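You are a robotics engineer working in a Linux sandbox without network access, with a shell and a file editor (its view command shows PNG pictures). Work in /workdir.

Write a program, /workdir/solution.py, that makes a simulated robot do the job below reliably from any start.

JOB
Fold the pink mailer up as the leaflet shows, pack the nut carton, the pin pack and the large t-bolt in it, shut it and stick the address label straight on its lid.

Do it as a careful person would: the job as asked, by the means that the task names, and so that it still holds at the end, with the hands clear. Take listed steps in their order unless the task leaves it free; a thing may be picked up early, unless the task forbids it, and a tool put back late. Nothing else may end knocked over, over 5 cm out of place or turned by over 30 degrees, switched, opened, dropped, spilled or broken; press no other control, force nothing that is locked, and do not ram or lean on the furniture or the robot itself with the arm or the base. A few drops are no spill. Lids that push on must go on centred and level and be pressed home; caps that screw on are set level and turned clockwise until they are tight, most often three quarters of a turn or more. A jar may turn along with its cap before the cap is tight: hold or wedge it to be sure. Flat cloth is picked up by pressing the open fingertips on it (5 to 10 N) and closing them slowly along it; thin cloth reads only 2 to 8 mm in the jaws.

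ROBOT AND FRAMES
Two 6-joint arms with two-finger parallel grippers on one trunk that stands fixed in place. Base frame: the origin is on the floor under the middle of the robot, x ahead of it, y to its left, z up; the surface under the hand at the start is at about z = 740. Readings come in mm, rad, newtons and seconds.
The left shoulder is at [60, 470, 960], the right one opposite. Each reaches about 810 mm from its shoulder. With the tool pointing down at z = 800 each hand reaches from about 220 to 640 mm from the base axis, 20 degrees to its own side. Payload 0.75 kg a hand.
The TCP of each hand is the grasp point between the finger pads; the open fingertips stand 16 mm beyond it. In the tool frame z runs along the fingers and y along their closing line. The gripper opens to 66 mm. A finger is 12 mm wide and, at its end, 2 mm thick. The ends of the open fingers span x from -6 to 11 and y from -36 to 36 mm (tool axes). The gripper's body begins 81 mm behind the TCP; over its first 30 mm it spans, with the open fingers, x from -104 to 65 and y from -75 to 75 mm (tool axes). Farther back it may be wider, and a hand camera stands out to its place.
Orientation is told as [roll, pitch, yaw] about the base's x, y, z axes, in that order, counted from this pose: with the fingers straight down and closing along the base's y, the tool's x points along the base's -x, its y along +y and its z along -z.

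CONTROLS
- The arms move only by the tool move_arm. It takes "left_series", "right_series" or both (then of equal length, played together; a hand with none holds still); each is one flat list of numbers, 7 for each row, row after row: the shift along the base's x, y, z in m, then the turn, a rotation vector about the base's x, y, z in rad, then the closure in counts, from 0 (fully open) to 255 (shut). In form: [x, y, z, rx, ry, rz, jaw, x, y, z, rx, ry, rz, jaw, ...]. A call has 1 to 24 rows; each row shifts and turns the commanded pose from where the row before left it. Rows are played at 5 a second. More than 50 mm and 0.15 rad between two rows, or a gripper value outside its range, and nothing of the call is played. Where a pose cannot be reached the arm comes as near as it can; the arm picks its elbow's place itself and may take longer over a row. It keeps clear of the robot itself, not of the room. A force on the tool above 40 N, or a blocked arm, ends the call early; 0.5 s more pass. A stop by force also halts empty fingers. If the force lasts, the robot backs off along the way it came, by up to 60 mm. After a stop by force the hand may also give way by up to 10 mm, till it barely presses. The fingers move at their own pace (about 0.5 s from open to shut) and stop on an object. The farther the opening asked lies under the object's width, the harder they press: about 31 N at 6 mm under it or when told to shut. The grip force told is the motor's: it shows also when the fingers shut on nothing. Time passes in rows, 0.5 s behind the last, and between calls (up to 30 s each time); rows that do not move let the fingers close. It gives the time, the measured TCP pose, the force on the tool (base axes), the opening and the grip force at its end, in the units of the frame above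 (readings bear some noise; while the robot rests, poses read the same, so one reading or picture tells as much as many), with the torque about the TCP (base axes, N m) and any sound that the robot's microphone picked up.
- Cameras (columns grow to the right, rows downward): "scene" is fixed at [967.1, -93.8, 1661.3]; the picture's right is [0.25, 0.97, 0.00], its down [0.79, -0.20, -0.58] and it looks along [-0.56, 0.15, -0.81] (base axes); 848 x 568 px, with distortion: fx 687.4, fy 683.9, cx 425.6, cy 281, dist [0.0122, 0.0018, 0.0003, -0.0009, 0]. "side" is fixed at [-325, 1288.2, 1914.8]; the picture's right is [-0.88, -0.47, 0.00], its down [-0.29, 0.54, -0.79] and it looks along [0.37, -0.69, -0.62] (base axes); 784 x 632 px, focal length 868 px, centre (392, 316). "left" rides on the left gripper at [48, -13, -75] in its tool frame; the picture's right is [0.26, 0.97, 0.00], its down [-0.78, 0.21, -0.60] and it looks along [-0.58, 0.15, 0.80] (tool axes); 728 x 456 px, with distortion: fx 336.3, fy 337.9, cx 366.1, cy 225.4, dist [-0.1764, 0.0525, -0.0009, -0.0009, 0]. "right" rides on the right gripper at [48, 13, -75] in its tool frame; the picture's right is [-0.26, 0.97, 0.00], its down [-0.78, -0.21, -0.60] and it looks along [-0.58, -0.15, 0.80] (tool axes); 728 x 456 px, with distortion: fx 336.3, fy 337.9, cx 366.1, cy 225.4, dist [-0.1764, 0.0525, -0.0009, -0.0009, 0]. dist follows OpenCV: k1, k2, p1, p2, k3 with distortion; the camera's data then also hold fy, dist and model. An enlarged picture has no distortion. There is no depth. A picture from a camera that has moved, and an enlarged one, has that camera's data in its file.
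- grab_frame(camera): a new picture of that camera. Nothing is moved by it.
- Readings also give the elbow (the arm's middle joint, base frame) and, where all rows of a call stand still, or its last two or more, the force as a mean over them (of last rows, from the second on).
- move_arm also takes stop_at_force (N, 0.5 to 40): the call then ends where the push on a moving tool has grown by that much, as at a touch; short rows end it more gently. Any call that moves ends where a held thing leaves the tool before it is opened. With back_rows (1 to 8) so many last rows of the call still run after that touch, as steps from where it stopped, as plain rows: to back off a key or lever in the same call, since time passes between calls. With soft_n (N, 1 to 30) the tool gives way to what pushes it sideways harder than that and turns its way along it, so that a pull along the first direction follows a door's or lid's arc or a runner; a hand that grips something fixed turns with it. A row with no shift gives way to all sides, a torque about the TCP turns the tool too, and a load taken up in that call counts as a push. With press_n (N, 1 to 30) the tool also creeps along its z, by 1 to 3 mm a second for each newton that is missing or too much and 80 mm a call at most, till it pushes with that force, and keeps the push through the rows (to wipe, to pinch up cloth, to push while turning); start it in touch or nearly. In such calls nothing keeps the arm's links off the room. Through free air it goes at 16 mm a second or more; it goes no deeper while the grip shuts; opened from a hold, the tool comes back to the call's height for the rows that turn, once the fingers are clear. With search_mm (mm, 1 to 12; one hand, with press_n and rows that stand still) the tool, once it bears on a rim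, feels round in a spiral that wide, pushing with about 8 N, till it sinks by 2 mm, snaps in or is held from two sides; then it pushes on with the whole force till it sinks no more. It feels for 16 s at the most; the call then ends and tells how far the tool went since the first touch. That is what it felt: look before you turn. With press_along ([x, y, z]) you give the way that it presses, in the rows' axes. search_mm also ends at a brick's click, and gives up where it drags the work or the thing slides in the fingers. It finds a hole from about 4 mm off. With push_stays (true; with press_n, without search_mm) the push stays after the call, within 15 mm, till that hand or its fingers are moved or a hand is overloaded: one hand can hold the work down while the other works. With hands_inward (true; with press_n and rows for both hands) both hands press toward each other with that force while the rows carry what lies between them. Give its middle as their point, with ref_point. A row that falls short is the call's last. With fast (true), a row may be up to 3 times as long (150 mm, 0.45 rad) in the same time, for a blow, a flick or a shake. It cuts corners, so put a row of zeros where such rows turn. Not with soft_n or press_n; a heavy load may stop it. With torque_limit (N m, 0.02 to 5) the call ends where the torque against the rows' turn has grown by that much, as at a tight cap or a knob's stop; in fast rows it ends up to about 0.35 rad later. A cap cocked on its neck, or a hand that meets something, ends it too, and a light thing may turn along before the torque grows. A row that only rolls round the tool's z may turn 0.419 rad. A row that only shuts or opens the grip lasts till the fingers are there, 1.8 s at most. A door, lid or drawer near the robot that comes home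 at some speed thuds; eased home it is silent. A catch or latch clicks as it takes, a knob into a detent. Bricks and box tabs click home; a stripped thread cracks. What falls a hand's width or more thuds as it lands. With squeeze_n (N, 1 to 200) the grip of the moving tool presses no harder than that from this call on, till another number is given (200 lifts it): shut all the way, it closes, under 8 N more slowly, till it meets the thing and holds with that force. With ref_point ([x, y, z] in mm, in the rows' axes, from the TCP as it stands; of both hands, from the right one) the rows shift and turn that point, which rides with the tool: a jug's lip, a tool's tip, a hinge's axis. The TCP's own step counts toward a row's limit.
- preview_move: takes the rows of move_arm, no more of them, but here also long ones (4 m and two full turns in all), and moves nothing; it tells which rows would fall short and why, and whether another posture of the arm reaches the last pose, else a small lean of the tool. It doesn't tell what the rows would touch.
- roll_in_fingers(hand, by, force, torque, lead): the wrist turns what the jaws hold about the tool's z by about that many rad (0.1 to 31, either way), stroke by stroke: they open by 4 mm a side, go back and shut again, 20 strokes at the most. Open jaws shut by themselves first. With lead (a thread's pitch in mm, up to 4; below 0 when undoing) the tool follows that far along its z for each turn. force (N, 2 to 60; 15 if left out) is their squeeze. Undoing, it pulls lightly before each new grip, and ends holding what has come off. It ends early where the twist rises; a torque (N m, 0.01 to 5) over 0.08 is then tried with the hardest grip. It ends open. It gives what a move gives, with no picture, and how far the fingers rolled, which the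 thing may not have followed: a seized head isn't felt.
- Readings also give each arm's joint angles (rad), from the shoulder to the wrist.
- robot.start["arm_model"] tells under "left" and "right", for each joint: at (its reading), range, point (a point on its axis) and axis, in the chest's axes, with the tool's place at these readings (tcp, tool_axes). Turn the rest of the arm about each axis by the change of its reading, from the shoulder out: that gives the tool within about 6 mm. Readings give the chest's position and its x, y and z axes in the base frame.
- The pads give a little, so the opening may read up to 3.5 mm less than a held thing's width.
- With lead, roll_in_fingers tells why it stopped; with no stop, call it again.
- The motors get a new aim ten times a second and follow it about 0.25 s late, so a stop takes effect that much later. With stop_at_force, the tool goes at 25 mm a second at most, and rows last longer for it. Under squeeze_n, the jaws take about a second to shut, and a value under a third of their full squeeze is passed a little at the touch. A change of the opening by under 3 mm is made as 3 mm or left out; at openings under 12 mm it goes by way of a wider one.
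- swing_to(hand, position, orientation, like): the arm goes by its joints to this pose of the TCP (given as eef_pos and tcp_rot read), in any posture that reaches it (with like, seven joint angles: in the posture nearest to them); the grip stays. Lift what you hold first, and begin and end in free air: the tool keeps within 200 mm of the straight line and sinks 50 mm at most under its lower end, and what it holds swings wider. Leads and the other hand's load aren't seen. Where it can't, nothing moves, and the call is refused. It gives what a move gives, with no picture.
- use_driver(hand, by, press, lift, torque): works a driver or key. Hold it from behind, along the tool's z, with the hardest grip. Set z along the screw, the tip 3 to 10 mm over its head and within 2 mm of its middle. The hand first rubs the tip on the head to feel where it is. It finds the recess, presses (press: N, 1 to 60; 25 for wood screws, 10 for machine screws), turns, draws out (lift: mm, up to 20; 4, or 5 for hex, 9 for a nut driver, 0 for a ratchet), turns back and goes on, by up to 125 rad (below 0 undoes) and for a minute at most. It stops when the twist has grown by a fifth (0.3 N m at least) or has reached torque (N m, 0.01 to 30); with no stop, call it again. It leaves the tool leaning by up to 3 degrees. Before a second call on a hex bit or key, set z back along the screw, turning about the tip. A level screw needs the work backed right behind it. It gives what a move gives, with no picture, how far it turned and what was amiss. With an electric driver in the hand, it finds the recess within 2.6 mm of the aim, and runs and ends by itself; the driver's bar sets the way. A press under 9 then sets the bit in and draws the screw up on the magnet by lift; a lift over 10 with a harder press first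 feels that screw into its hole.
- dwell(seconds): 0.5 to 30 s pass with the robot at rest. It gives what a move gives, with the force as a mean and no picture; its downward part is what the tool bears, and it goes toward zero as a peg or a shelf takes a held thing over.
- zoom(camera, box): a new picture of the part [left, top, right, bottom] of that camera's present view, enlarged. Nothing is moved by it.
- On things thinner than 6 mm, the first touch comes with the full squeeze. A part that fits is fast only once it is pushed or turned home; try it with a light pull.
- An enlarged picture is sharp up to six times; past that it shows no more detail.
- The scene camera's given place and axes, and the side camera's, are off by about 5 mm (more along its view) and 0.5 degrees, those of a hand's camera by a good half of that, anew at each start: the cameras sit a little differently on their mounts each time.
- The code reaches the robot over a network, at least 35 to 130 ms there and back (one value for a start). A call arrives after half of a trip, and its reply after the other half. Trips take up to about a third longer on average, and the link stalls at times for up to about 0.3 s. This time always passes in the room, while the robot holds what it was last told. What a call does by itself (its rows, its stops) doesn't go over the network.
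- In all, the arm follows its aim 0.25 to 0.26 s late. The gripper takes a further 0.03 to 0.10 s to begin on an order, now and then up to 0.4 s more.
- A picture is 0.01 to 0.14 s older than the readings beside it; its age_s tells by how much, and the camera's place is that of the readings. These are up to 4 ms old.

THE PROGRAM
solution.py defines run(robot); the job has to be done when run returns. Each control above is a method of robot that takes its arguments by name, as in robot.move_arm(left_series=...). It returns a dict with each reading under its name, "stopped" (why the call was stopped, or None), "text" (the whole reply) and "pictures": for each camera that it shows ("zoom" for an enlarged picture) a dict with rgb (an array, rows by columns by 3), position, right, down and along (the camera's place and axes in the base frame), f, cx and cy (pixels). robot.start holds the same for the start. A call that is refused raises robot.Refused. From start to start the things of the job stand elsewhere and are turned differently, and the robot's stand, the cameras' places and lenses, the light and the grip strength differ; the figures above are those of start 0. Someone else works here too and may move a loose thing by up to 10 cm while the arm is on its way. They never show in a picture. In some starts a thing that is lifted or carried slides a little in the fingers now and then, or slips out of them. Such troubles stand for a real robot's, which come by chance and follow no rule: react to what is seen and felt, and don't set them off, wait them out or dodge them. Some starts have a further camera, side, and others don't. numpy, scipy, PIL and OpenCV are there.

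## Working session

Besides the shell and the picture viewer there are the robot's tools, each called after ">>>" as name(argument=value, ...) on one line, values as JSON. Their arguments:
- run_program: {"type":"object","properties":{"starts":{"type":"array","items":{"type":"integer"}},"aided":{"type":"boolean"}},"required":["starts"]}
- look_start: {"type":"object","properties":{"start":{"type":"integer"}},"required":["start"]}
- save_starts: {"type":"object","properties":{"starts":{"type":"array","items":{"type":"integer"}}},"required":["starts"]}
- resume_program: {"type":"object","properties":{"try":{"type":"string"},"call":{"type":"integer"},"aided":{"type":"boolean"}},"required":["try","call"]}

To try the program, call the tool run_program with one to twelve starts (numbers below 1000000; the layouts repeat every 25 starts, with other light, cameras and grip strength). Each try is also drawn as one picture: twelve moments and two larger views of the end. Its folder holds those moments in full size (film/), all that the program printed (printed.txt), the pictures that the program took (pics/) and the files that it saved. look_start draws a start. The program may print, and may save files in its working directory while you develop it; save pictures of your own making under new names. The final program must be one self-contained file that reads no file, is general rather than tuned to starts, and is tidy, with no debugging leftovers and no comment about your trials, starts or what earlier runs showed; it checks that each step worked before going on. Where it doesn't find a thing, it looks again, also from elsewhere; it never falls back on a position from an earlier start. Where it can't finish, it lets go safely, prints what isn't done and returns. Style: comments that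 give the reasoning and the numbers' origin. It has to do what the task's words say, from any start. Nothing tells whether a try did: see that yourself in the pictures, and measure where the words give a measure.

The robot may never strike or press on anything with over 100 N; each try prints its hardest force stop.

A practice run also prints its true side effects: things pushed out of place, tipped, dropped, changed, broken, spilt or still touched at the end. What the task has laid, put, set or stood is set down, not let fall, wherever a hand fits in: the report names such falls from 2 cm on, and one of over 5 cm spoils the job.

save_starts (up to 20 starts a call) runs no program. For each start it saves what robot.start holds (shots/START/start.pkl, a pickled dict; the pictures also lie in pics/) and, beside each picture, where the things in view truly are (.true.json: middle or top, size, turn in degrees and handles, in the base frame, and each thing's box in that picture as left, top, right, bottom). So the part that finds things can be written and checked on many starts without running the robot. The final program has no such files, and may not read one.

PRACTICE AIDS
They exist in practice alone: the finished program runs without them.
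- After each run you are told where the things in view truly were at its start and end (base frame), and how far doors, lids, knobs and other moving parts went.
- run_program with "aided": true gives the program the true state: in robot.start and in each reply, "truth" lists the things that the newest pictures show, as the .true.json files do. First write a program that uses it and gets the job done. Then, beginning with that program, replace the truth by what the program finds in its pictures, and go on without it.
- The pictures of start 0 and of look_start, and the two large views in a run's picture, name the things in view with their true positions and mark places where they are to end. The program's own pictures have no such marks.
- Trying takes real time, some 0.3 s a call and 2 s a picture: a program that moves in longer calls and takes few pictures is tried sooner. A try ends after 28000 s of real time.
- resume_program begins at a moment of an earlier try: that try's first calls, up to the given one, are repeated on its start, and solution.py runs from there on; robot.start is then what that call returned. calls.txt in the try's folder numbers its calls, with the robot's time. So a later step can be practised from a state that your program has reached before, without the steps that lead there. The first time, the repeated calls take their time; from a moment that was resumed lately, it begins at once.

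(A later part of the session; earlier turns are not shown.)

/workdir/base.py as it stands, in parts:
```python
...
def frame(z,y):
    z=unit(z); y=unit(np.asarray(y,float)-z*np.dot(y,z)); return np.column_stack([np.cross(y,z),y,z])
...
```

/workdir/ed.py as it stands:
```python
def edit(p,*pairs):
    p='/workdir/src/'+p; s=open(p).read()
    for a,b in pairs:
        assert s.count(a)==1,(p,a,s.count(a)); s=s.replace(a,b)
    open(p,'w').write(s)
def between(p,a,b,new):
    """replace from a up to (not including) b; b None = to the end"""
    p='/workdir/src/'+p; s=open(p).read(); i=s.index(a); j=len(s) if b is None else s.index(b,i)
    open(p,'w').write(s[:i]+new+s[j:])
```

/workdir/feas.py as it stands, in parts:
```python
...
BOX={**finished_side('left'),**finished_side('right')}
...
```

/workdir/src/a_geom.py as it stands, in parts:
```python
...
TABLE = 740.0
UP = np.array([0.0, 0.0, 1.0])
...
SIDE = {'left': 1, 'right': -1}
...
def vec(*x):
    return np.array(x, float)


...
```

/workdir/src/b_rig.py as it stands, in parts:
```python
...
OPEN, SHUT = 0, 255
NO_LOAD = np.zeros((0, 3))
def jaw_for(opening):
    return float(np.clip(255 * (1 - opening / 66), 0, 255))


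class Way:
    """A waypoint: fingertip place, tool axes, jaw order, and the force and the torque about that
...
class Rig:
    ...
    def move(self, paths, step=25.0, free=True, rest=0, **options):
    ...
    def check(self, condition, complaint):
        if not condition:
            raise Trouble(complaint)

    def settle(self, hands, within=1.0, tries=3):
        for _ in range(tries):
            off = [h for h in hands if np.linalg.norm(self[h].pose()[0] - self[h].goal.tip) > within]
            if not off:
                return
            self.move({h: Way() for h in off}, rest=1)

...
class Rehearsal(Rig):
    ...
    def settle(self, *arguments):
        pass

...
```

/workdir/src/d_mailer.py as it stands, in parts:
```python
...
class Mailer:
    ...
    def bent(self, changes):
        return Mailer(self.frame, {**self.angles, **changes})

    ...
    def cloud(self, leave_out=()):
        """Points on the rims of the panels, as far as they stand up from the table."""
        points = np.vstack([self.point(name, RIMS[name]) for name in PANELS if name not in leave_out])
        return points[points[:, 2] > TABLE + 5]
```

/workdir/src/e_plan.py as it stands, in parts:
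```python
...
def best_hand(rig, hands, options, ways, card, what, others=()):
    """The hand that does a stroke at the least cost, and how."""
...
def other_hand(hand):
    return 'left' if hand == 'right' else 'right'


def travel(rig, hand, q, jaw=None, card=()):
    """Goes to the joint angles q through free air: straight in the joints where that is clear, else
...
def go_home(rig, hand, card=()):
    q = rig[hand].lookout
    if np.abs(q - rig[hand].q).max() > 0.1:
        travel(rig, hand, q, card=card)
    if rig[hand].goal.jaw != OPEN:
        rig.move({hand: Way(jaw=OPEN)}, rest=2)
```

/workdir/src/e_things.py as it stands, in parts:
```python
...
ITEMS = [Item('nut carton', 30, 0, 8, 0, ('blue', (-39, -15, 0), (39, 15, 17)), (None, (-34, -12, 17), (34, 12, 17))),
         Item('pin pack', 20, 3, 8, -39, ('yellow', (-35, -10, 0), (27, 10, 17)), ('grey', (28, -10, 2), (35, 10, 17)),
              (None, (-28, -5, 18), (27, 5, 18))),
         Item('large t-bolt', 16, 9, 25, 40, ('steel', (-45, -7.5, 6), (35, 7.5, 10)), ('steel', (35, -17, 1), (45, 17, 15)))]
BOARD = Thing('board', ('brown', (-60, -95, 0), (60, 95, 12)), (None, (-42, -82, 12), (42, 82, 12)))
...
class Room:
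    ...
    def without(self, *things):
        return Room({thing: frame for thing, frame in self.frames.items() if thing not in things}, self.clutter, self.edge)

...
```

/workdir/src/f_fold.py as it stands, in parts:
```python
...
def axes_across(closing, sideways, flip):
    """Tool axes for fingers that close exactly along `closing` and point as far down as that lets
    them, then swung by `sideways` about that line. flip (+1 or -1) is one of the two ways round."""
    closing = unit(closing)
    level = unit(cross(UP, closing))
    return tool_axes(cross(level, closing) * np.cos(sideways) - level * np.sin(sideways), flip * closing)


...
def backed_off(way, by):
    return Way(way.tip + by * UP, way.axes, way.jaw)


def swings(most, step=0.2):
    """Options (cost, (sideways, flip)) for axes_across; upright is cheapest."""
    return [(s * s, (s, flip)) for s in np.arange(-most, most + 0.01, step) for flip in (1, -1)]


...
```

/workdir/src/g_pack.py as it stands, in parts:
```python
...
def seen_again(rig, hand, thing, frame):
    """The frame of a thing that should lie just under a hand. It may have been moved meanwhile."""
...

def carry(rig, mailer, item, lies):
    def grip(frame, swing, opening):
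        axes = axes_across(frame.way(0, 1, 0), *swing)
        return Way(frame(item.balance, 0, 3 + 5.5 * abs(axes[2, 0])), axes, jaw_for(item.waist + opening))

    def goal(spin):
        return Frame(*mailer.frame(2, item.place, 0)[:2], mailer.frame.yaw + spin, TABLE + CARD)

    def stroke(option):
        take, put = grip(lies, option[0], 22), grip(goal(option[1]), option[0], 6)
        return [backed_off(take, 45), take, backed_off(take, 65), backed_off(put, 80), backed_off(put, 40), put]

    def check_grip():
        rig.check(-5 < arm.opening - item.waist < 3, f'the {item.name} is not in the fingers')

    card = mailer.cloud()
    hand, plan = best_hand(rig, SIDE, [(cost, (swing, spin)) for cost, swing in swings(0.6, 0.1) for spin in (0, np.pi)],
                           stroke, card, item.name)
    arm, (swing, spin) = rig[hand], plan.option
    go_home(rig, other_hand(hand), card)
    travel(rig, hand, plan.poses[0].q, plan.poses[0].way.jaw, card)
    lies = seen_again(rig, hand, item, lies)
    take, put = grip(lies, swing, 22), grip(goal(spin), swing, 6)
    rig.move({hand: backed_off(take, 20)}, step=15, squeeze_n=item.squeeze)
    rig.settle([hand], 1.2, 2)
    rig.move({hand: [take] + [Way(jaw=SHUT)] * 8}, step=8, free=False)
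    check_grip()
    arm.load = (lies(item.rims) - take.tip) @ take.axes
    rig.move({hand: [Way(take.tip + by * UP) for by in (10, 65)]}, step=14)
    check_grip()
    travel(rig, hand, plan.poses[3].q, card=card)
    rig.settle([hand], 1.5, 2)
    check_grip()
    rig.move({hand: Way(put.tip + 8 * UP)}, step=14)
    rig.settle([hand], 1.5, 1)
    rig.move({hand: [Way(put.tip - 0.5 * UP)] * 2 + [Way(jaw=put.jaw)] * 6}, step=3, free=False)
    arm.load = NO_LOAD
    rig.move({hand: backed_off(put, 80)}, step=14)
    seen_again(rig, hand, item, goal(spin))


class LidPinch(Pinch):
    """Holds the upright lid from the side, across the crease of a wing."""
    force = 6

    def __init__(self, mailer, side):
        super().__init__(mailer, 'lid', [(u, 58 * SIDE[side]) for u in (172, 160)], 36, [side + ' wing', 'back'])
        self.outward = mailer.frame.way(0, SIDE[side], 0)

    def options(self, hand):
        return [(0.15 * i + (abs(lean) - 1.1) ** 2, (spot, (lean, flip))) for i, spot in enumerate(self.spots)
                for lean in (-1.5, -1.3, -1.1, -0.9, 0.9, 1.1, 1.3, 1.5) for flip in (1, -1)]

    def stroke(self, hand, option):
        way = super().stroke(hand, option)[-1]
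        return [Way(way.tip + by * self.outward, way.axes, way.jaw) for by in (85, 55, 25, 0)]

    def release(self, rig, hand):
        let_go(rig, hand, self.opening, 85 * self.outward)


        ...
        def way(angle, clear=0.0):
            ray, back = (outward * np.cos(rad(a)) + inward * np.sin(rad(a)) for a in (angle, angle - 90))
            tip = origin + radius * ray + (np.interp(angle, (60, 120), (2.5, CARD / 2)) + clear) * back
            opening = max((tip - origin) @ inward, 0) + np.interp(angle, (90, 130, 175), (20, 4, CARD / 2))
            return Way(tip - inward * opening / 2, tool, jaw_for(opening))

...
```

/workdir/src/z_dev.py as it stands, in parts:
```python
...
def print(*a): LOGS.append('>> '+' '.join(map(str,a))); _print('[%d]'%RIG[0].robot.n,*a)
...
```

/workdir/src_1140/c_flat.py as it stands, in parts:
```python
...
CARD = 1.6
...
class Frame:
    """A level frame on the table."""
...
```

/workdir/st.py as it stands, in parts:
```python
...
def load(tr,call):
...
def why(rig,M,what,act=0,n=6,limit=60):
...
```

```bash
cd /workdir; cat src/z_dev.py build.sh st.py seq.py feas.py lib.py ed.py
```

```text
# ------------------------------------------------------------------ DEV ONLY
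import pickle, time, sys
np.set_printoptions(precision=1, suppress=True, linewidth=200)
class Spy:
    def __init__(s, robot):
        s._r=robot; s.start=robot.start; s.Refused=robot.Refused; s.n=0; s.truth={}; s.t=0; s._truth(robot.start)
    def _truth(s,r):
        for t in r.get('truth') or []: s.truth[t['name'].replace('pink mailer ','')]=dict(t,call=s.n)
    def __getattr__(s,name):
        f=getattr(s._r,name)
        def g(**k):
            r=f(**k); s.n+=1; s._truth(r); s.t=r.get('time_s',s.t); s.last=r
            for l in r['text'].split('\n'):
                if any(x in l for x in('short','stopped','sound','hear','click','thud','slip','left the')): LOG('   ! call',s.n,l[:130])
            return r
        return g
LOGS=[]; STEPS=[]; STATES={}; DEV=dict(snap=(),stop=None,echo=False,mm=150,cams=('scene',),keep=False); CAMS={}; RIG=[]
def LOG(*a):
    LOGS.append(' '.join(map(str,a)))
    if DEV['echo']: _print(*a)
_print=print
def print(*a): LOGS.append('>> '+' '.join(map(str,a))); _print('[%d]'%RIG[0].robot.n,*a)
TN={'front':'front wall','back':'back wall','lid':'lid','flap':'tuck flap'}
for _s in SIDE: TN.update({_s+' front ear':_s+' front ear',_s+' back ear':_s+' back ear',_s+' outer':_s+' outer wall',_s+' top':_s+' wall top',_s+' inner':_s+' inner wall',_s+' wing':_s+' lid wing'})
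def AB(n): return ''.join(w[0] for w in n.split()) if ' ' in n else n
def true_frame(spy): m=spy.truth['pink mailer']; return Frame(*m['centre'][:2],rad(m['yaw']+90))
def angles(spy,fresh=3,M=None,loose=()):
    if 'pink mailer' not in spy.truth: return ' '.join('%s=%d'%(AB(k),M.angles[k]) for k in loose)
    m=spy.truth['pink mailer']; out='true (%d %d %d) t%s'%(*m['centre'][:2],m['yaw']+90,m['tilt'])
    for k,n in TN.items():
        t=spy.truth.get(n); t=t['now'] if t and t['call']>spy.n-fresh else None
        if M is None:
            if t is not None and abs(t)>1.5 and (abs(t-90)>2.6 or k in('lid','flap')): out+=' %s=%d'%(AB(k),t)
        elif k in loose or (t is not None and abs(t-M.angles[k])>3.5): out+=' %s=%d/%s'%(AB(k),M.angles[k],'?' if t is None else int(t))
    return out
def err(rig,h):
    a=rig[h]; p,R=a.pose(); return '%s dP %s F %s op %.1f'%(h[0],p-a.goal.tip,a.force.round(),a.opening)
def snap(rig,name,point,mm,cams):
    spy=rig.robot
    for cam in cams:
        if cam in SIDE: rgb=spy.grab_frame(camera=cam)['pictures'][cam]['rgb']
        elif cam in CAMS:
            c=Camera(CAMS[cam]); u=c.project(point); h=mm*c.focal[0]/((point-c.place)@c.axes[:,2]); H,W=c.rgb.shape[:2]; w=h*W/H
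            l=np.clip(u[0]-w,0,W-2*w);t=np.clip(u[1]-h,0,H-2*h)
            rgb=spy.zoom(camera=cam,box=[int(x) for x in(l,t,l+2*w,t+2*h)])['pictures']['zoom']['rgb']
        else: continue
        cv2.imwrite('s_%04d_%s_%s.jpg'%(spy.n,name,cam),rgb[...,::-1])
THINGS={t.name:t for t in(BOARD,FEEDER,*ITEMS)}
def fr(f): return (*f.origin[:2],f.yaw,f.origin[2])
def save(rig,M):
    STATES[rig.robot.n]=pickle.dumps(dict(n=rig.robot.n,arms={h:{k:(dict(v.__dict__) if isinstance(v,Way) else v) for k,v in a.__dict__.items() if k!='eye'} for h,a in rig.arms.items()},
        M=(fr(M.frame),M.angles),frames={t.name:fr(f) for t,f in rig.room.frames.items()},clutter=np.packbits(rig.room.clutter),edge=rig.room.edge,done=[s.what for s in STEPS if s.finished],cams={k:dict(v,rgb=np.zeros(v['rgb'].shape[:2]+(0,),'u1')) for k,v in CAMS.items()}))
class Stop(Exception): pass
def wrap_(name,after):
    f=globals()[name]
    def g(rig,*a,**k):
        r=f(rig,*a,**k)
        if rig.real: after(rig,r,sys._getframe(1).f_code.co_name,*a,**k)
        return r
    globals()[name]=g
def _survey(rig,M,caller,old,loose,*a,**k):
    LOG('%4d %4.0fs seen (%.1f %.1f %.1f)'%(rig.robot.n,rig.robot.t,*M.frame.origin[:2],np.degrees(M.frame.yaw)),angles(rig.robot,3,M,loose),'sh',SH[-1])
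    DEV['M']=M
    if caller in('work_through','run','slide_to'): save(rig,M)
wrap_('survey',_survey)
SH=[0]; _fit=fit_mailer
def fit_mailer(cams,M,loose):
    r=_fit(cams,M,loose); SH.append([round(float(s.share(r[0])),2) for s in r[1]]); spy=RIG[0].robot
    if DEV['keep'] or min(SH[-1])<.8: pickle.dump(dict(cams=[(c.picture,c.place,c.axes) for c in cams],M=(fr(M.frame),M.angles),loose=loose,truth=spy.truth),open('view_%04d.pkl'%spy.n,'wb'))
    return r
_o=lambda c:(np.round(np.hstack(c.option),2).tolist(),round(float(c.cost),1))
wrap_('best_hand',lambda rig,r,c,hands,o,s,card,what,*a,**k:LOG('     plan',what,r[0][0],_o(r[1])))
wrap_('best_pair',lambda rig,r,c,f,s,what,*a:LOG('     plan',what,r[0][0],_o(r[1]),_o(r[2])))
wrap_('best_place',lambda rig,r,c,M,steps:LOG('  PLACE',r.origin[:2].round(),round(np.degrees(r.yaw)),'edge',rig.room.edge,'cpu %.0f'%time.process_time()))
def _loc(rig,F,c,M,th,*a,**k):
    t=rig.robot.truth.get({'board':'sample board','label':'address label'}.get(th.name,th.name)); P=F(40,0,0) if th is FEEDER else F.origin
    LOG('%4d located'%rig.robot.n,th.name,P,round(np.degrees(F.yaw)),t and (t['centre'],t['yaw']+(90 if th is FEEDER else -90),t['tilt']))
wrap_('locate',_loc)
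wrap_('seen_again',lambda rig,F,c,h,th,old:_loc(rig,F,c,None,th) or LOG('      shift',old.local(F.origin)))
wrap_('felt_height',lambda rig,r,*a:LOG('       felt %.1f'%r))
_fa=fit_arms
def fit_arms(*a):
    r=_fa(*a); LOG('calibrated',r[1].round(),r[0].origin,'%.1f'%np.degrees(r[0].yaw)); return r
_si=Step.__init__
def _init(s,what,acts,*a,**k):
    def w(act):
        def g(rig,M):
            if rig.real:
                if DEV['stop'] and DEV['stop'] in what: raise Stop
                LOG('%4d =='%rig.robot.n,what,s.attempts); DEV['now']=what
            return act(rig,M)
        return g
    _si(s,what,[w(x) for x in acts],*a,**k); STEPS.append(s)
Step.__init__=_init
_mv=Rig.move
def _move(rig,paths,*a,**k):
    try: _mv(rig,paths,*a,**k)
    except Trouble:
        if rig.real:
            f=sys._getframe(1); LOG('   trouble in',f.f_code.co_name,f.f_lineno,*[(err(rig,h),rig[h].pose()[0]) for h in SIDE]); snap(rig,'trouble',rig[list(paths)[0]].pose()[0],150,('scene','side'))
        raise
    f=sys._getframe(1)
    if rig.real and any(x==f.f_code.co_name or x=='%s:%d'%(f.f_code.co_name,f.f_lineno) for x in DEV['snap']) and DEV.get('in','') in DEV.get('now',''):
        h=list(paths)[0]; snap(rig,f.f_code.co_name,rig[h].pose()[0],DEV['mm'],[h if c=='hand' else c for c in DEV['cams']]); LOG('%4d    '%rig.robot.n,f.f_code.co_name,f.f_lineno,angles(rig.robot,len(DEV['cams'])),err(rig,h))
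Rig.move=_move
_ri=Rig.__init__
def _rinit(rig,robot): _ri(rig,robot); RIG.append(rig)
Rig.__init__=_rinit
def restore(robot,st):
    rig=Rig(robot); robot.n=st['n']; CAMS.update(st['cams'])
    for h,d in st['arms'].items():
        for k,v in d.items():
            if k=='goal': w=Way(); w.__dict__.update(v); v=w
            setattr(rig[h],k,v)
    rig.room=Room({THINGS[n]:Frame(*f) for n,f in st['frames'].items()},np.unpackbits(st['clutter']).reshape(CELLS.shape[:2]),st.get('edge',170))
    return rig,Mailer(Frame(*st['M'][0]),st['M'][1])
def resumed(robot):
    rig,M=restore(robot,STATE); stages=[creasing_steps(),forming_steps(),packing_steps(),shutting_steps()]
    for s in STEPS: s.finished=s.what in STATE['done']
    if DEV.get('stay',1):
        bp=best_place; n=[0]
        def first(rig,M,steps):
            n[0]+=1; return M.frame if n[0]==1 and rehearse(rig,M,steps[0])[1] else bp(rig,M,steps)
        globals()['best_place']=first
    try:
        for steps in stages: M=work_through(rig,M,steps)
    except Trouble as t: print('giving up',t); withdraw(rig)
_run=run
def run(robot):
    robot=Spy(robot); CAMS.update({k:v for k,v in robot.start['pictures'].items() if k not in SIDE}); t=time.process_time()
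    try: (DEV.get('run') or (resumed if STATE else _run))(robot)
    except Stop: pass
    finally:
        pickle.dump(STATES,open('states.pkl','wb')); pickle.dump(robot.truth,open('truth.pkl','wb')); open('log.txt','w').write('\n'.join(LOGS)+'\n')
        _print('end: call',robot.n,'t %.0f cpu %.0f'%(robot.t,time.process_time()-t),'retries',[(s.what,s.attempts) for s in STEPS if s.attempts>1],'last',DEV.get('now'))
#!/bin/bash
# build.sh 'python code setting DEV' [TRY CALL]
cd /workdir; cat src/[a-y]_*.py src/z_dev.py > solution.py
if [ -n "$3" ]; then python3 -c "
import base64,sys,pickle,glob,zlib
S=pickle.load(open(glob.glob('runs/$2*/states.pkl')[0],'rb'))
if $3 not in S: print('have',sorted(S),file=sys.stderr)
print('import base64,zlib\nSTATE=pickle.loads(zlib.decompress(base64.b64decode(%r)))'%base64.b64encode(zlib.compress(S[$3])))" >> solution.py
else echo "STATE=None" >> solution.py; fi
echo "$1" >> solution.py; python3 -m py_compile solution.py; python3 -m pyflakes solution.py 2>/dev/null | grep -i "undefined"
"""load a saved state offline: rig,M=load('052_start1',164)"""
from feas import *
def load(tr,call):
    st=pickle.loads(pickle.load(open(glob.glob(f'/workdir/runs/{tr}*/states.pkl')[0],'rb'))[call]); rig=Rig(Robot())
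    for h,d in st['arms'].items():
        for k,v in d.items():
            if k=='goal': w=Way(); w.__dict__.update(v); v=w
            setattr(rig[h],k,v)
    T={t.name:t for t in(BOARD,FEEDER,*ITEMS)}
    rig.room=Room({T[n]:Frame(*f) for n,f in st['frames'].items()},np.unpackbits(st['clutter']).reshape(CELLS.shape[:2]),st.get('edge',170))
    return rig,Mailer(Frame(*st['M'][0]),st['M'][1])
ALL=lambda:creasing_steps()+forming_steps()+packing_steps()+shutting_steps()
def why(rig,M,what,act=0,n=6,limit=60):
    _b=Stroke.best; N=[0]
    def best(s,others=(),count=1,lim=HOPELESS,**k):
        r=_b(s,others,count,k.get('limit',lim))
        if N[0]<n:
            N[0]+=1; lib.HOPELESS=limit; s.known={}; b=_b(s,others,2,limit); lib.HOPELESS=HOPELESS
            if not b: print(s.hand,'no reach',len(s.options))
            for c in b:
                P=c.poses; I=lambda x:np.array(x).astype(int)
                print(s.hand,'pair' if others else 'solo',np.round(np.hstack(c.option),2).tolist(),'%.1f'%c.cost,'q4 %.2f q2 %.2f q3 %.1f q5 %.2f'%(min(p.q[4] for p in P),min(p.q[2] for p in P),max(abs(p.q[3]) for p in P),max(abs(p.q[5]) for p in P)),'tab',int(min(p.points[36:,2].min() for p in P)-TABLE),'room',I([p.gap_to(rig.room.points) for p in P]).min(),'card',I([p.gap_to(s.card) for p in P]).min(),'arm',I([min([p.gap_to_arm(x) for x in others] or [50]) for p in P]).min(),'bel',int(min(believed_gap(s.hand,p.q) for p in P)))
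        return r
    Stroke.best=best; r=Rehearsal(rig,M.frame,HOPELESS)
    try: [s for s in ALL() if s.what==what][0].acts[act](r,M); print('cost',r.cost)
    except Trouble as e:
        import traceback; print(e,[f.name+':%d'%f.lineno for f in traceback.extract_tb(e.__traceback__)][1:])
    Stroke.best=_b
"""the sequence of poses that the program would choose"""
from st import *
for s in sys.argv[1:]:
    if '_' in s: rig,M=load(s,min(pickle.load(open(glob.glob(f'runs/{s}*/states.pkl')[0],'rb')))); B=M.frame
    else: rig,B=rig_for(int(s)); M=Mailer(B); rig.room.edge={1:212,8:205,14:255}.get(int(s),160)
    t=time.process_time(); out='%s (%d %d %d)'%(s,*B.origin[:2].round(),round(np.degrees(B.yaw)))
    for steps in (creasing_steps(),forming_steps(),packing_steps(),shutting_steps()):
        for i,st in enumerate(steps):
            c=rehearse(rig,M,st)[0] if i else np.inf
            if c>FAIR:
                F=best_place(rig,M,steps[i:])
                if F is not M.frame:
                    r=Rehearsal(rig,M.frame,HOPELESS)
                    try: slide_to(r,M,F); e=' s%.1f'%r.cost if r.cost>4 else ''
                    except Trouble as x: e=' SLIDE '+str(x)
                    out+='\n    -> (%d,%d,%d)%s'%(*F.origin[:2],round(np.degrees(F.yaw)),e)
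                M=Mailer(F,M.angles); c=rehearse(rig,M,st)[0]
            out+=' %s %.1f'%(short(st.what),c)+'!'*int(c>FAIR); M=M.bent(st.usual)
            if st.what.startswith('pack'): rig.room=rig.room.without(ITEMS[i])
    print(out,'%.0fs'%(time.process_time()-t),flush=True)
"""rehearse on stored rooms: feas.py stage layout[:x,y,yaw] ..."""
from lib import *
import sys,time
class Robot:
    def __init__(r):
        d=r.start={}
        for h in SIDE:
            q=vec(.7,0,1.5,0,1.6,.7);p,R=forward(h,q);d.update({h+'_eef_pos':p,h+'_tcp_rot':Rotation.from_matrix(R@DOWN_TOOL).as_euler('xyz'),h+'_joint angles':np.insert(q,2,0),h+'_opening':66,h+'_contact_force':np.zeros(3),h+'_torque':np.zeros(3)})
ROOMS=pickle.load(open('rooms.pkl','rb'))
def rig_for(s):
    rig=Rig(Robot()); R=ROOMS[s]
    rig.room=Room({th:Frame(*R[th.name],752 if th in ITEMS else 740) for th in(BOARD,FEEDER,*ITEMS)},R['taken']); return rig,Frame(*R['B'])
BOX={**finished_side('left'),**finished_side('right')}
def short(w): return ''.join(x[0] for x in w.split() if x!='the')
def line(rig,M,steps,why=False):
    out=[]
    for st in steps:
        res=[]
        for act in st.acts:
            r=Rehearsal(rig,M.frame,HOPELESS)
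            try: act(r,M); res.append('%.1f'%r.cost)
            except Trouble as e: res.append('X' if 'get at' in str(e) else 'X(%s)'%str(e)[4:44])
        out.append(short(st.what)+' '+'/'.join(res)); M=M.bent(st.usual)
    return ' | '.join(out)
import lib
if __name__=='__main__':
    stage=sys.argv[1]; steps={'flat':lambda:creasing_steps()+forming_steps(),'pack':packing_steps,'shut':shutting_steps}[stage]()
    for a in sys.argv[2:]:
        s,*p=a.split(':'); rig,B=rig_for(int(s)); M=Mailer(B).bent({} if stage=='flat' else BOX); t=time.time()
        if stage=='shut': rig.room=rig.room.without(*ITEMS)
        if p: x,y,w=eval(p[0]); F=Frame(x,y,rad(w))
        else:
            fr=[Frame(x,y,rad(w)) for x in range(300,421,10) for y in range(-200,101,10) for w in range(-36,37,4)]
            F=next((f for f in sorted(fr,key=lambda f:((f.origin[0]-380)/45)**2+(f.origin[1]/80)**2+(f.yaw/.3)**2) if route(rig,M,f)),B)
        print(s,'from',B.origin[:2].round(),round(np.degrees(B.yaw)),'at',F.origin[:2],round(np.degrees(F.yaw)),line(rig,Mailer(F,M.angles),steps),'%.0fs'%(time.time()-t),flush=True)
"""exec the sources for offline use"""
import glob,os,pickle,json
import numpy as np
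for f in sorted(glob.glob('/workdir/src/[a-y]_*.py')): exec(compile(open(f).read(),f,'exec'))
np.set_printoptions(precision=1,suppress=True,linewidth=170)
def arms_of(tr,call):
    st=pickle.loads(pickle.load(open(glob.glob(f'/workdir/runs/{tr}*/states.pkl')[0],'rb'))[call]); out={}
    for h,d in st['arms'].items():
        a=Arm.__new__(Arm); a.__dict__.update(d); w=Way(); w.__dict__.update(d['goal']); a.goal=w; out[h]=a
    return out,st
def edit(p,*pairs):
    p='/workdir/src/'+p; s=open(p).read()
    for a,b in pairs:
        assert s.count(a)==1,(p,a,s.count(a)); s=s.replace(a,b)
    open(p,'w').write(s)
def between(p,a,b,new):
    """replace from a up to (not including) b; b None = to the end"""
    p='/workdir/src/'+p; s=open(p).read(); i=s.index(a); j=len(s) if b is None else s.index(b,i)
    open(p,'w').write(s[:i]+new+s[j:])
```

```bash
cd /workdir; cat > /tmp/w1.py <<'E'
from st import *
s='057_start6'
rig,M=load(s,min(pickle.load(open(glob.glob(f'runs/{s}*/states.pkl')[0],'rb'))))
for t,f in rig.room.frames.items(): print(t.name,f.origin,np.degrees(f.yaw))
M=Mailer(Frame(380,-10,0)).bent(BOX)
rig.room=rig.room.without(ITEMS[0])
why(rig,M,'pack the pin pack',0,2)
E
PYTHONPATH=. python3 /tmp/w1.py; python3 - <<'E'
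import json,glob,numpy as np
for s in range(25):
    f=glob.glob(f'/workdir/shots/{s}/pics/*scene*.true.json')[0]; T=json.load(open(f))
    T=T if isinstance(T,list) else T.get('things',T)
    print(s,[(t['name'][:7],[int(x) for x in t['centre'][:2]],int(t['yaw'])) for t in T if t['name'] not in('leaflet',) and 'centre' in t and not t['name'].startswith('pink mailer ')])
E
```

```text
0 [('pink ma', [361, 2], -93), ('nut car', [427, 401], 60), ('pin pac', [395, 338], 60), ('large t', [462, 461], 60), ('address', [299, -318], -76)]
1 [('pink ma', [387, -165], -108), ('nut car', [470, 222], -10), ('pin pac', [400, 230], -10), ('large t', [538, 210], -10), ('address', [389, -475], -61)]
2 [('pink ma', [322, -67], -96), ('nut car', [432, 294], -106), ('pin pac', [447, 362], -106), ('large t', [414, 226], -106), ('address', [340, -422], -71)]
3 [('pink ma', [322, -52], -107), ('nut car', [311, 297], 117), ('pin pac', [346, 237], 117), ('large t', [279, 359], 117), ('address', [319, -446], -72), ('sample ', [311, 297], 117)]
4 [('pink ma', [317, -29], -112), ('nut car', [356, 415], 89), ('pin pac', [359, 345], 89), ('large t', [357, 485], 89), ('address', [339, -353], -98), ('sample ', [356, 415], 89)]
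5 [('pink ma', [291, -154], -88), ('nut car', [361, 239], -180), ('pin pac', [431, 243], -180), ('large t', [291, 238], -180), ('address', [335, -541], -82)]
6 [('pink ma', [299, -116], -93), ('nut car', [310, 271], 4), ('pin pac', [241, 263], 4), ('large t', [380, 276], 4), ('address', [338, -461], -51)]
7 [('pink ma', [298, -80], -76), ('nut car', [430, 344], 76), ('pin pac', [417, 275], 76), ('large t', [447, 412], 76), ('address', [389, -389], -95), ('sample ', [430, 344], 76)]
8 [('pink ma', [359, -187], -68), ('nut car', [444, 263], 30), ('pin pac', [385, 225], 30), ('large t', [505, 298], 30), ('address', [446, -447], -65), ('sample ', [444, 263], 30)]
9 [('pink ma', [304, -67], -67), ('nut car', [425, 367], -54), ('pin pac', [381, 421], -54), ('large t', [467, 311], -54), ('address', [359, -374], -63)]
10 [('pink ma', [319, -91], -93), ('nut car', [342, 288], -36), ('pin pac', [283, 326], -36), ('large t', [399, 247], -36), ('address', [307, -372], -115), ('sample ', [342, 288], -36)]
11 [('pink ma', [344, -124], -106), ('nut car', [425, 282], 5), ('pin pac', [355, 272], 5), ('large t', [495, 288], 5), ('address', [344, -365], -117), ('sample ', [425, 282], 5)]
12 [('pink ma', [284, -31], -103), ('nut car', [331, 397], 88), ('pin pac', [333, 327], 88), ('large t', [334, 467], 88), ('address', [255, -354], -63), ('sample ', [331, 397], 88)]
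13 [('pink ma', [262, -201], -101), ('nut car', [395, 197], 138), ('pin pac', [450, 153], 138), ('large t', [343, 243], 138), ('address', [323, -430], -122), ('label f', [360, -453], -122)]
14 [('pink ma', [426, -172], -96), ('nut car', [490, 168], -94), ('pin pac', [491, 238], -94), ('large t', [485, 98], -94), ('address', [495, -450], -112)]
15 [('pink ma', [352, -41], -119), ('nut car', [427, 406], -178), ('pin pac', [496, 412], -178), ('large t', [357, 403], -178), ('address', [348, -353], -97), ('sample ', [427, 406], -178)]
16 [('pink ma', [337, -76], -118), ('nut car', [310, 369], 151), ('pin pac', [374, 339], 151), ('large t', [249, 402], 151), ('address', [394, -382], -70)]
17 [('pink ma', [354, -163], -90), ('nut car', [392, 186], -155), ('pin pac', [454, 220], -155), ('large t', [329, 156], -155), ('address', [427, -358], -119), ('sample ', [392, 186], -155)]
18 [('pink ma', [300, -208], -98), ('nut car', [313, 134], -168), ('pin pac', [381, 153], -168), ('large t', [245, 119], -168), ('address', [334, -487], -111), ('sample ', [313, 134], -168), ('label f', [374, -502], -111)]
19 [('pink ma', [316, -175], -88), ('nut car', [370, 306], 149), ('pin pac', [432, 274], 149), ('large t', [310, 342], 149), ('address', [361, -422], -125), ('sample ', [370, 306], 149)]
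20 [('pink ma', [248, -30], -123), ('nut car', [280, 325], -121), ('pin pac', [312, 387], -121), ('large t', [244, 265], -121), ('address', [326, -346], -112), ('sample ', [280, 325], -121)]
21 [('pink ma', [356, -166], -92), ('nut car', [391, 230], 62), ('pin pac', [362, 167], 62), ('large t', [423, 292], 62), ('address', [444, -365], -119)]
22 [('pink ma', [351, -74], -138), ('nut car', [360, 272], -175), ('pin pac', [429, 282], -175), ('large t', [290, 265], -175), ('address', [324, -391], -122), ('sample ', [360, 272], -175)]
23 [('pink ma', [338, 102], -71), ('nut car', [362, 415], 111), ('pin pac', [390, 351], 111), ('large t', [336, 480], 111), ('address', [320, -327], -80), ('sample ', [362, 415], 111)]
24 [('pink ma', [325, -203], -117), ('nut car', [419, 157], 174), ('pin pac', [489, 153], 174), ('large t', [350, 164], 174), ('address', [399, -450], -125), ('label f', [434, -475], -125)]Traceback (most recent call last):
  File "/tmp/w1.py", line 1, in <module>
    from st import *
  File "/workdir/st.py", line 2, in <module>
    from feas import *
  File "/workdir/feas.py", line 2, in <module>
    from lib import *
  File "/workdir/lib.py", line 4, in <module>
    for f in sorted(glob.glob('/workdir/src/[a-y]_*.py')): exec(compile(open(f).read(),f,'exec'))
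                                                           ~~~~^^^^^^^^^^^^^^^^^^^^^^^^^^^^^^^^^^
  File "/workdir/src/a_geom.py", line 5, in <module>
    import cv2
ModuleNotFoundError: No module named 'cv2'
```

```bash
cd /workdir; echo $PYTHONPATH; cp /tmp/w1.py w1.py; python3 w1.py
```

```text
board [311.8 274.5 740. ] 93.6312622337725
nut carton [312.5 274.5 752. ] 93.39528722564098
pin pack [242.6 265.4 752. ] 273.953386590583
large t-bolt [382.1 278.2 752. ] 274.35288052995344
label [ 310.  -486.2  740. ] 38.8146485344112
left solo [0.5, 1.0, 0.0] 23.9 q4 0.43 q2 0.92 q3 1.7 q5 2.53 tab 52 room -4 card -1 arm 50 bel 6
left solo [0.5, -1.0, 0.0] 24.6 q4 0.44 q2 0.96 q3 1.8 q5 1.77 tab 42 room -4 card -1 arm 50 bel 5
right no reach 52
the hands cannot get at the pin pack ['<lambda>:127', 'pack:23', 'carry:45', 'best_hand:170']
```

```bash
cd /workdir; cat > /tmp/e.py <<'E'
from ed import *
between('g_pack.py','def carry(','class LidPinch','''def carry(rig, mailer, item, lies):
    """The hand may be tilted across the item to take it, as the item then lines up with the pads. In the
    box the hand leans away from the nearer side wall."""
    def grip(frame, swing, tilt, opening):
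        axes = axes_across(frame.way(0, np.cos(tilt), -np.sin(tilt)), *swing)
        height = 3 + 5.5 * abs(axes[2, 0]) + abs(np.sin(tilt)) * (item.waist + opening) / 2
        return Way(frame(item.balance, 0, height), axes, jaw_for(item.waist + opening))

    def goal(swing, spin):
        # A hand that is swung toward the front or the back wall sets the item down nearer the other.
        spare = 46 - item.rims[:, 0].max()
        u = 2 + np.clip(30 * swing[0] * np.cos(spin), -spare, spare)
        return Frame(*mailer.frame(u, item.place, 0)[:2], mailer.frame.yaw + spin, TABLE + CARD)

    def ways(option, lies):
        swing, tilt, spin, lean = option
        return grip(lies, swing, tilt, 22), grip(goal(swing, spin), swing, lean * np.cos(spin), 6)

    def stroke(option):
        take, put = ways(option, lies)
        return [backed_off(take, 45), take, backed_off(take, 65), backed_off(put, 80), backed_off(put, 40), put]

    def check_grip():
        rig.check(-5 < arm.opening - item.waist < 3, f'the {item.name} is not in the fingers')

    card = mailer.cloud()
    options = [(2 * cost + 5 * abs(tilt) + 3 * more, (swing, tilt, spin, more - item.place / 350))
               for cost, swing in swings(0.45, 0.15) for tilt in (0, -0.22, 0.22) for spin in (0, np.pi) for more in (0, 0.12)]
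    hand, plan = best_hand(rig, SIDE, options, stroke, card, item.name)
    arm = rig[hand]
    go_home(rig, other_hand(hand), card)
    travel(rig, hand, plan.poses[0].q, plan.poses[0].way.jaw, card)
    lies = seen_again(rig, hand, item, lies)
    take, put = ways(plan.option, lies)
    rig.move({hand: backed_off(take, 20)}, step=15, squeeze_n=item.squeeze)
    rig.settle([hand], 1.2, 2)
    rig.move({hand: [take] + [Way(jaw=SHUT)] * 8}, step=8, free=False)
    check_grip()
    arm.load = (lies(item.rims) - take.tip) @ take.axes
    rig.move({hand: [Way(take.tip + by * UP) for by in (10, 65)]}, step=14)
    check_grip()
    travel(rig, hand, plan.poses[3].q, card=card)
    rig.settle([hand], 1.5, 2)
    check_grip()
    rig.move({hand: Way(put.tip + 8 * UP)}, step=14)
    rig.settle([hand], 1.5, 1)
    rig.move({hand: [Way(put.tip - 0.5 * UP)] * 2 + [Way(jaw=put.jaw)] * 6}, step=3, free=False)
    arm.load = NO_LOAD
    rig.move({hand: backed_off(put, 80)}, step=14)
    seen_again(rig, hand, item, goal(*plan.option[::2]))


''')
edit('e_things.py',("20, 3, 8, -39,","20, 3, 8, -43,"),("16, 9, 25, 40,","16, 9, 25, 42,"))
E
python3 /tmp/e.py; cat >> w1.py <<'E'
for sw in (.4,-.4):
    ax=axes_across(vec(0,1,0),sw,1); print(sw,'body lies toward',-ax[:,2])
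ax=axes_across(vec(0,np.cos(.2),-np.sin(.2)),0,1); print('tilt',-ax[:,2])
E
python3 w1.py; python3 seq.py 057_start6 18
```

```text
board [311.8 274.5 740. ] 93.6312622337725
nut carton [312.5 274.5 752. ] 93.39528722564098
pin pack [242.6 265.4 752. ] 273.953386590583
large t-bolt [382.1 278.2 752. ] 274.35288052995344
label [ 310.  -486.2  740. ] 38.8146485344112
left solo [-0.3, 1.0, 0.22, 3.14, 0.24] 3.1 q4 0.74 q2 1.13 q3 0.1 q5 1.93 tab 64 room -4 card 10 arm 50 bel 13
left solo [-0.3, 1.0, 0.22, 3.14, 0.12] 3.2 q4 0.94 q2 0.95 q3 0.2 q5 1.93 tab 69 room -4 card 4 arm 50 bel 13
right no reach 168
cost 3.1081496166413602
0.4 body lies toward [-0.4 -0.   0.9]
-0.4 body lies toward [ 0.4 -0.   0.9]
tilt [-0.   0.2  1. ]
057_start6 (302 -114 -4)
    -> (320,-10,-20) lli 0.1 lri 0.0 lf 0.3 ff 1.4 llbe 1.4 flbe 3.3 lrbe 0.3 frbe 1.2 rb 1.9
    -> (380,-10,-4) s5.4 flfe 2.6 frfe 1.8 fb 1.9 pnc 0.6 ppp 3.1 plt 0.2 ff 0.3 flw 1.5 frw 2.7 ll 0.3 sl 1.0 slo 0.1 pld 0.0 16s
18 (300 -216 -9)
    -> (330,-140,-28) lli 4.0 lri 0.2 lf 0.0 ff 3.0 llbe 0.9
    -> (310,-200,-8) s7.0 flbe 3.5 lrbe 0.0
    -> (380,-80,-36) s5.6 frbe 2.4 rb 1.9 flfe 2.5 frfe 1.6 fb 3.7
    -> (400,-30,-8) pnc 1.2 ppp 2.6 plt 2.0 ff 0.3 flw 1.2 frw 2.7 ll 0.3 sl 0.9 slo 0.1 pld 0.0 48s
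```

```bash
cd /workdir; ./build.sh "DEV.update(snap=('roll_side','snap_tabs','fold_on_lid','lower_lid','shut_lid','stick_label'),cams=('scene',),mm=100,keep=True)"
```

```text
(no output)
```

>>> run_program(starts=[0,1,2,3,4,5,6,7], aided=true)

```text
start 0: the program ran to its end; ended at 1071 s after 552 calls; force stops 1, the hardest at 40 N; side effects: none; picture: runs/058_start0/film.png
truly, at the start (base frame, mm): pink mailer middle [361.0, 2.0, 741.0], turned -93.0 degrees; nut carton middle [427.0, 401.0, 760.0], turned 60.0 degrees; pink mailer inside top [365.0, 2.0, 742.0], turned -93.0 degrees; pin pack middle [395.0, 338.0, 761.0], turned 60.0 degrees; large t-bolt middle [462.0, 461.0, 760.0], turned 60.0 degrees; address label middle [299.0, -318.0, 815.0], turned -76.0 degrees; pink mailer front wall middle [279.0, 7.0, 741.0], turned to 0.0 degrees (shut 90.0, open 0.0); pink mailer right outer wall middle [355.0, -112.0, 741.0], turned to -0.0 degrees (shut 90.0, open 0.0); pink mailer back wall middle [444.0, -2.0, 741.0], turned to -0.0 degrees (shut 90.0, open 0.0); pink mailer right front ear middle [275.0, -100.0, 741.0], turned to -0.0 degrees (shut 90.0, open 0.0); pink mailer right wall top middle [353.0, -144.0, 741.0], turned to 0.0 degrees (shut 90.0, open 0.0); pink mailer right back ear middle [436.0, -108.0, 741.0], turned to 0.0 degrees (shut 90.0, open 0.0); pink mailer right inner wall middle [352.0, -174.0, 741.0], turned to 0.0 degrees (shut 90.0, open 0.0); pink mailer left outer wall middle [367.0, 117.0, 741.0], turned to -0.0 degrees (shut 90.0, open 0.0); pink mailer left front ear middle [286.0, 113.0, 741.0], turned to -0.0 degrees (shut 90.0, open 0.0); pink mailer left back ear middle [447.0,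 105.0, 741.0], turned to 0.0 degrees (shut 90.0, open 0.0)
truly, at the end (base frame, mm): pink mailer middle [400.0, 28.0, 741.0], turned -90.0 degrees; nut carton middle [408.0, 28.0, 750.0], turned -90.0 degrees; pink mailer inside top [404.0, 28.0, 742.0], turned -90.0 degrees; pin pack middle [414.0, -17.0, 751.0], turned -91.0 degrees; large t-bolt middle [405.0, 70.0, 750.0], turned -90.0 degrees; address label middle [299.0, -318.0, 815.0], turned -76.0 degrees; pink mailer right lid wing middle [456.0, -71.0, 853.0], turned to 0.8 degrees (shut 90.0, open 0.0); label feeder middle [341.0, -308.0, 777.0], turned -76.0 degrees; pink mailer right wall top middle [400.0, -56.0, 799.0], turned to 89.2 degrees (shut 90.0, open 0.0); pink mailer right front ear middle [369.0, -56.0, 769.0], turned to 89.5 degrees (shut 90.0, open 0.0); pink mailer right outer wall middle [400.0, -58.0, 770.0], turned to 89.6 degrees (shut 90.0, open 0.0); pink mailer tuck flap middle [459.0, 28.0, 929.0], turned to 0.1 degrees (shut 90.0, open 0.0); pink mailer right back ear middle [430.0, -56.0, 769.0], turned to 89.5 degrees (shut 90.0, open 0.0); sample board middle [426.0, 400.0, 749.0], turned 60.0 degrees; pink mailer lid middle [456.0, 28.0, 851.0], turned to -1.3 degrees (shut 90.0, open 0.0); pink mailer front wall middle [346.0, 28.0, 770.0], turned to 89.2 degrees (shut 90.0, open 0.0)
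truly, parts that move: pink mailer front wall turns from 90 (shut) to 0 (open) degrees: 0 at the start, 0 to 149.9 on the way, 89.2 at the end; pink mailer right outer wall turns from 90 (shut) to 0 (open) degrees: -0 at the start, -0.1 to 90.5 on the way, 89.6 at the end; pink mailer back wall turns from 90 (shut) to 0 (open) degrees: -0 at the start, -0.3 to 89.1 on the way, 89.1 at the end; pink mailer right front ear turns from 90 (shut) to 0 (open) degrees: -0 at the start, -27.7 to 172 on the way, 89.5 at the end; pink mailer right wall top turns from 90 (shut) to 0 (open) degrees: 0 at the start, -2.3 to 103.6 on the way, 89.2 at the end; pink mailer right back ear turns from 90 (shut) to 0 (open) degrees: 0 at the start, 0 to 172 on the way, 89.5 at the end; pink mailer right inner wall turns from 90 (shut) to 0 (open) degrees: 0 at the start, 0 to 108.4 on the way, 91.3 at the end; pink mailer left outer wall turns from 90 (shut) to 0 (open) degrees: -0 at the start, -0.1 to 90 on the way, 89.6 at the end
[126] lift the front: a move was stopped: stopped in row 24 (left hand): the force on the tool passed its limit at 40 N (the readings are from after the stop); the commanded pose is now the measured one
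[525] pack the large t-bolt: the large t-bolt is not where it should be
[535] pack the large t-bolt: the large t-bolt is not where it should be
[545] pack the large t-bolt: the large t-bolt is not where it should be
[550] Giving up: a move was stopped: stopped in row 4 (left hand): the arm was blocked (hand on something outside); the commanded pose is now the measured one. Not done: lift the front, pack the large t-bolt, fold the flap, fold the left wing, fold the right wing, lower the lid, shut the lid, stick the label on, press the label down
end: call 552 t 1071 cpu 56 retries [('pack the large t-bolt', 3)] last pack the large t-bolt

start 1: the program ran to its end; ended at 1505 s after 833 calls; force stops 1, the hardest at 40 N; side effects: none; picture: runs/058_start1/film.png
truly, at the start (base frame, mm): pink mailer middle [387.0, -165.0, 741.0], turned -108.0 degrees; nut carton middle [470.0, 222.0, 760.0], turned -10.0 degrees; pink mailer inside top [391.0, -166.0, 742.0], turned -108.0 degrees; pin pack middle [400.0, 230.0, 761.0], turned -10.0 degrees; large t-bolt middle [538.0, 210.0, 760.0], turned -10.0 degrees; address label middle [389.0, -475.0, 815.0], turned -61.0 degrees; pink mailer front wall middle [309.0, -140.0, 741.0], turned to 0.0 degrees (shut 90.0, open 0.0); pink mailer right front ear middle [277.0, -242.0, 741.0], turned to -0.0 degrees (shut 90.0, open 0.0); pink mailer right outer wall middle [352.0, -274.0, 741.0], turned to -0.0 degrees (shut 90.0, open 0.0); pink mailer left front ear middle [343.0, -38.0, 741.0], turned to -0.0 degrees (shut 90.0, open 0.0); pink mailer right wall top middle [342.0, -304.0, 741.0], turned to 0.0 degrees (shut 90.0, open 0.0); pink mailer left outer wall middle [422.0, -55.0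, 741.0], turned to -0.0 degrees (shut 90.0, open 0.0); pink mailer back wall middle [465.0, -190.0, 741.0], turned to -0.0 degrees (shut 90.0, open 0.0); pink mailer right inner wall middle [333.0, -333.0, 741.0], turned to 0.0 degrees (shut 90.0, open 0.0); pink mailer right back ear middle [431.0, -291.0, 741.0], turned to 0.0 degrees (shut 90.0, open 0.0); pink mailer left wall top middle [432.0, -26.0, 741.0], turned to 0.0 degrees (shut 90.0, open 0.0)
truly, at the end (base frame, mm): pink mailer middle [367.0, -55.0, 774.0], turned -107.0 degrees; nut carton middle [470.0, 222.0, 760.0], turned -10.0 degrees; pink mailer inside top [371.0, -56.0, 772.0], turned -107.0 degrees; pin pack middle [400.0, 230.0, 761.0], turned -10.0 degrees; large t-bolt middle [538.0, 210.0, 760.0], turned -10.0 degrees; address label middle [389.0, -475.0, 815.0], turned -61.0 degrees; pink mailer right inner wall middle [321.0, -225.0, 781.0], turned to 17.1 degrees (shut 90.0, open 0.0); pink mailer left wall top middle [430.0, 54.0, 811.0], turned to 37.7 degrees (shut 90.0, open 0.0); pink mailer left front ear middle [384.0, 29.0, 818.0], turned to 84.8 degrees (shut 90.0, open 0.0); pink mailer left inner wall middle [430.0, 26.0, 821.0], turned to 70.1 degrees (shut 90.0, open 0.0); pink mailer right wall top middle [325.0, -195.0, 774.0], turned to 0.2 degrees (shut 90.0, open 0.0); pink mailer right front ear middle [335.0, -131.0, 818.0], turned to 93.7 degrees (shut 90.0, open 0.0); pink mailer left outer wall middle [411.0, 41.0, 791.0], turned to 50.2 degrees (shut 90.0, open 0.0); pink mailer right outer wall middle [334.0, -165.0, 774.0], turned to 0.5 degrees (shut 90.0, open 0.0); sample board middle [470.0, 222.0, 749.0], turned -10.0 degrees; pink mailer right back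 ear middle [408.0, -153.0, 767.0], turned to 94.3 degrees (shut 90.0, open 0.0)
truly, parts that move: pink mailer front wall turns from 90 (shut) to 0 (open) degrees: 0 at the start, 0 to 147.7 on the way, 82.7 at the end; pink mailer right front ear turns from 90 (shut) to 0 (open) degrees: -0 at the start, -23.6 to 172 on the way, 93.7 at the end; pink mailer right outer wall turns from 90 (shut) to 0 (open) degrees: -0 at the start, -0.1 to 0.9 on the way, 0.5 at the end; pink mailer left front ear turns from 90 (shut) to 0 (open) degrees: -0 at the start, -23.6 to 172 on the way, 84.8 at the end; pink mailer right wall top turns from 90 (shut) to 0 (open) degrees: 0 at the start, -1.4 to 2.3 on the way, 0.2 at the end; pink mailer left outer wall turns from 90 (shut) to 0 (open) degrees: -0 at the start, -0.1 to 90.5 on the way, 50.2 at the end; pink mailer back wall turns from 90 (shut) to 0 (open) degrees: -0 at the start, -0.7 to 92.1 on the way, 43.1 at the end; pink mailer right inner wall turns from 90 (shut) to 0 (open) degrees: 0 at the start, -0.2 to 44.4 on the way, 17.1 at the end
[143] lift the front: a move was stopped: stopped in row 2 (right hand): the force on the tool passed its limit at 40 N (the readings are from after the stop); the commanded pose is now the measured one
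[818] form the box: the left side does not close
[833] Giving up: the mailer does not look as it should. Not done: lift the front, form the box, pack the nut carton, pack the pin pack, pack the large t-bolt, fold the flap, fold the left wing, fold the right wing, lower the lid, shut the lid, stick the label on, press the label down
end: call 833 t 1502 cpu 79 retries [('fold the front', 3)] last form the box

start 2: the program ran to its end; ended at 1083 s after 548 calls; force stops 5, the hardest at 62 N; side effects: none; picture: runs/058_start2/film.png
truly, at the start (base frame, mm): pink mailer middle [322.0, -67.0, 741.0], turned -96.0 degrees; nut carton middle [432.0, 294.0, 760.0], turned -106.0 degrees; pink mailer inside top [326.0, -68.0, 742.0], turned -96.0 degrees; pin pack middle [447.0, 362.0, 761.0], turned -106.0 degrees; large t-bolt middle [414.0, 226.0, 760.0], turned -106.0 degrees; address label middle [340.0, -422.0, 815.0], turned -71.0 degrees; pink mailer front wall middle [240.0, -59.0, 741.0], turned to 0.0 degrees (shut 90.0, open 0.0); pink mailer right front ear middle [231.0, -166.0, 741.0], turned to -0.0 degrees (shut 90.0, open 0.0); pink mailer right outer wall middle [311.0, -182.0, 741.0], turned to -0.0 degrees (shut 90.0, open 0.0); pink mailer left front ear middle [252.0, 47.0, 741.0], turned to -0.0 degrees (shut 90.0, open 0.0); pink mailer left inner wall middle [339.0, 109.0, 741.0], turned to 0.0 degrees (shut 90.0, open 0.0); pink mailer left wall top middle [336.0, 78.0, 741.0], turned to 0.0 degrees (shut 90.0, open 0.0); pink mailer right wall top middle [307.0, -213.0, 741.0], turned to 0.0 degrees (shut 90.0, open 0.0); pink mailer left outer wall middle [333.0, 47.0, 741.0], turned to -0.0 degrees (shut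 90.0, open 0.0); pink mailer back wall middle [404.0, -75.0, 741.0], turned to -0.0 degrees (shut 90.0, open 0.0); pink mailer right inner wall middle [304.0, -244.0, 741.0], turned to 0.0 degrees (shut 90.0, open 0.0)
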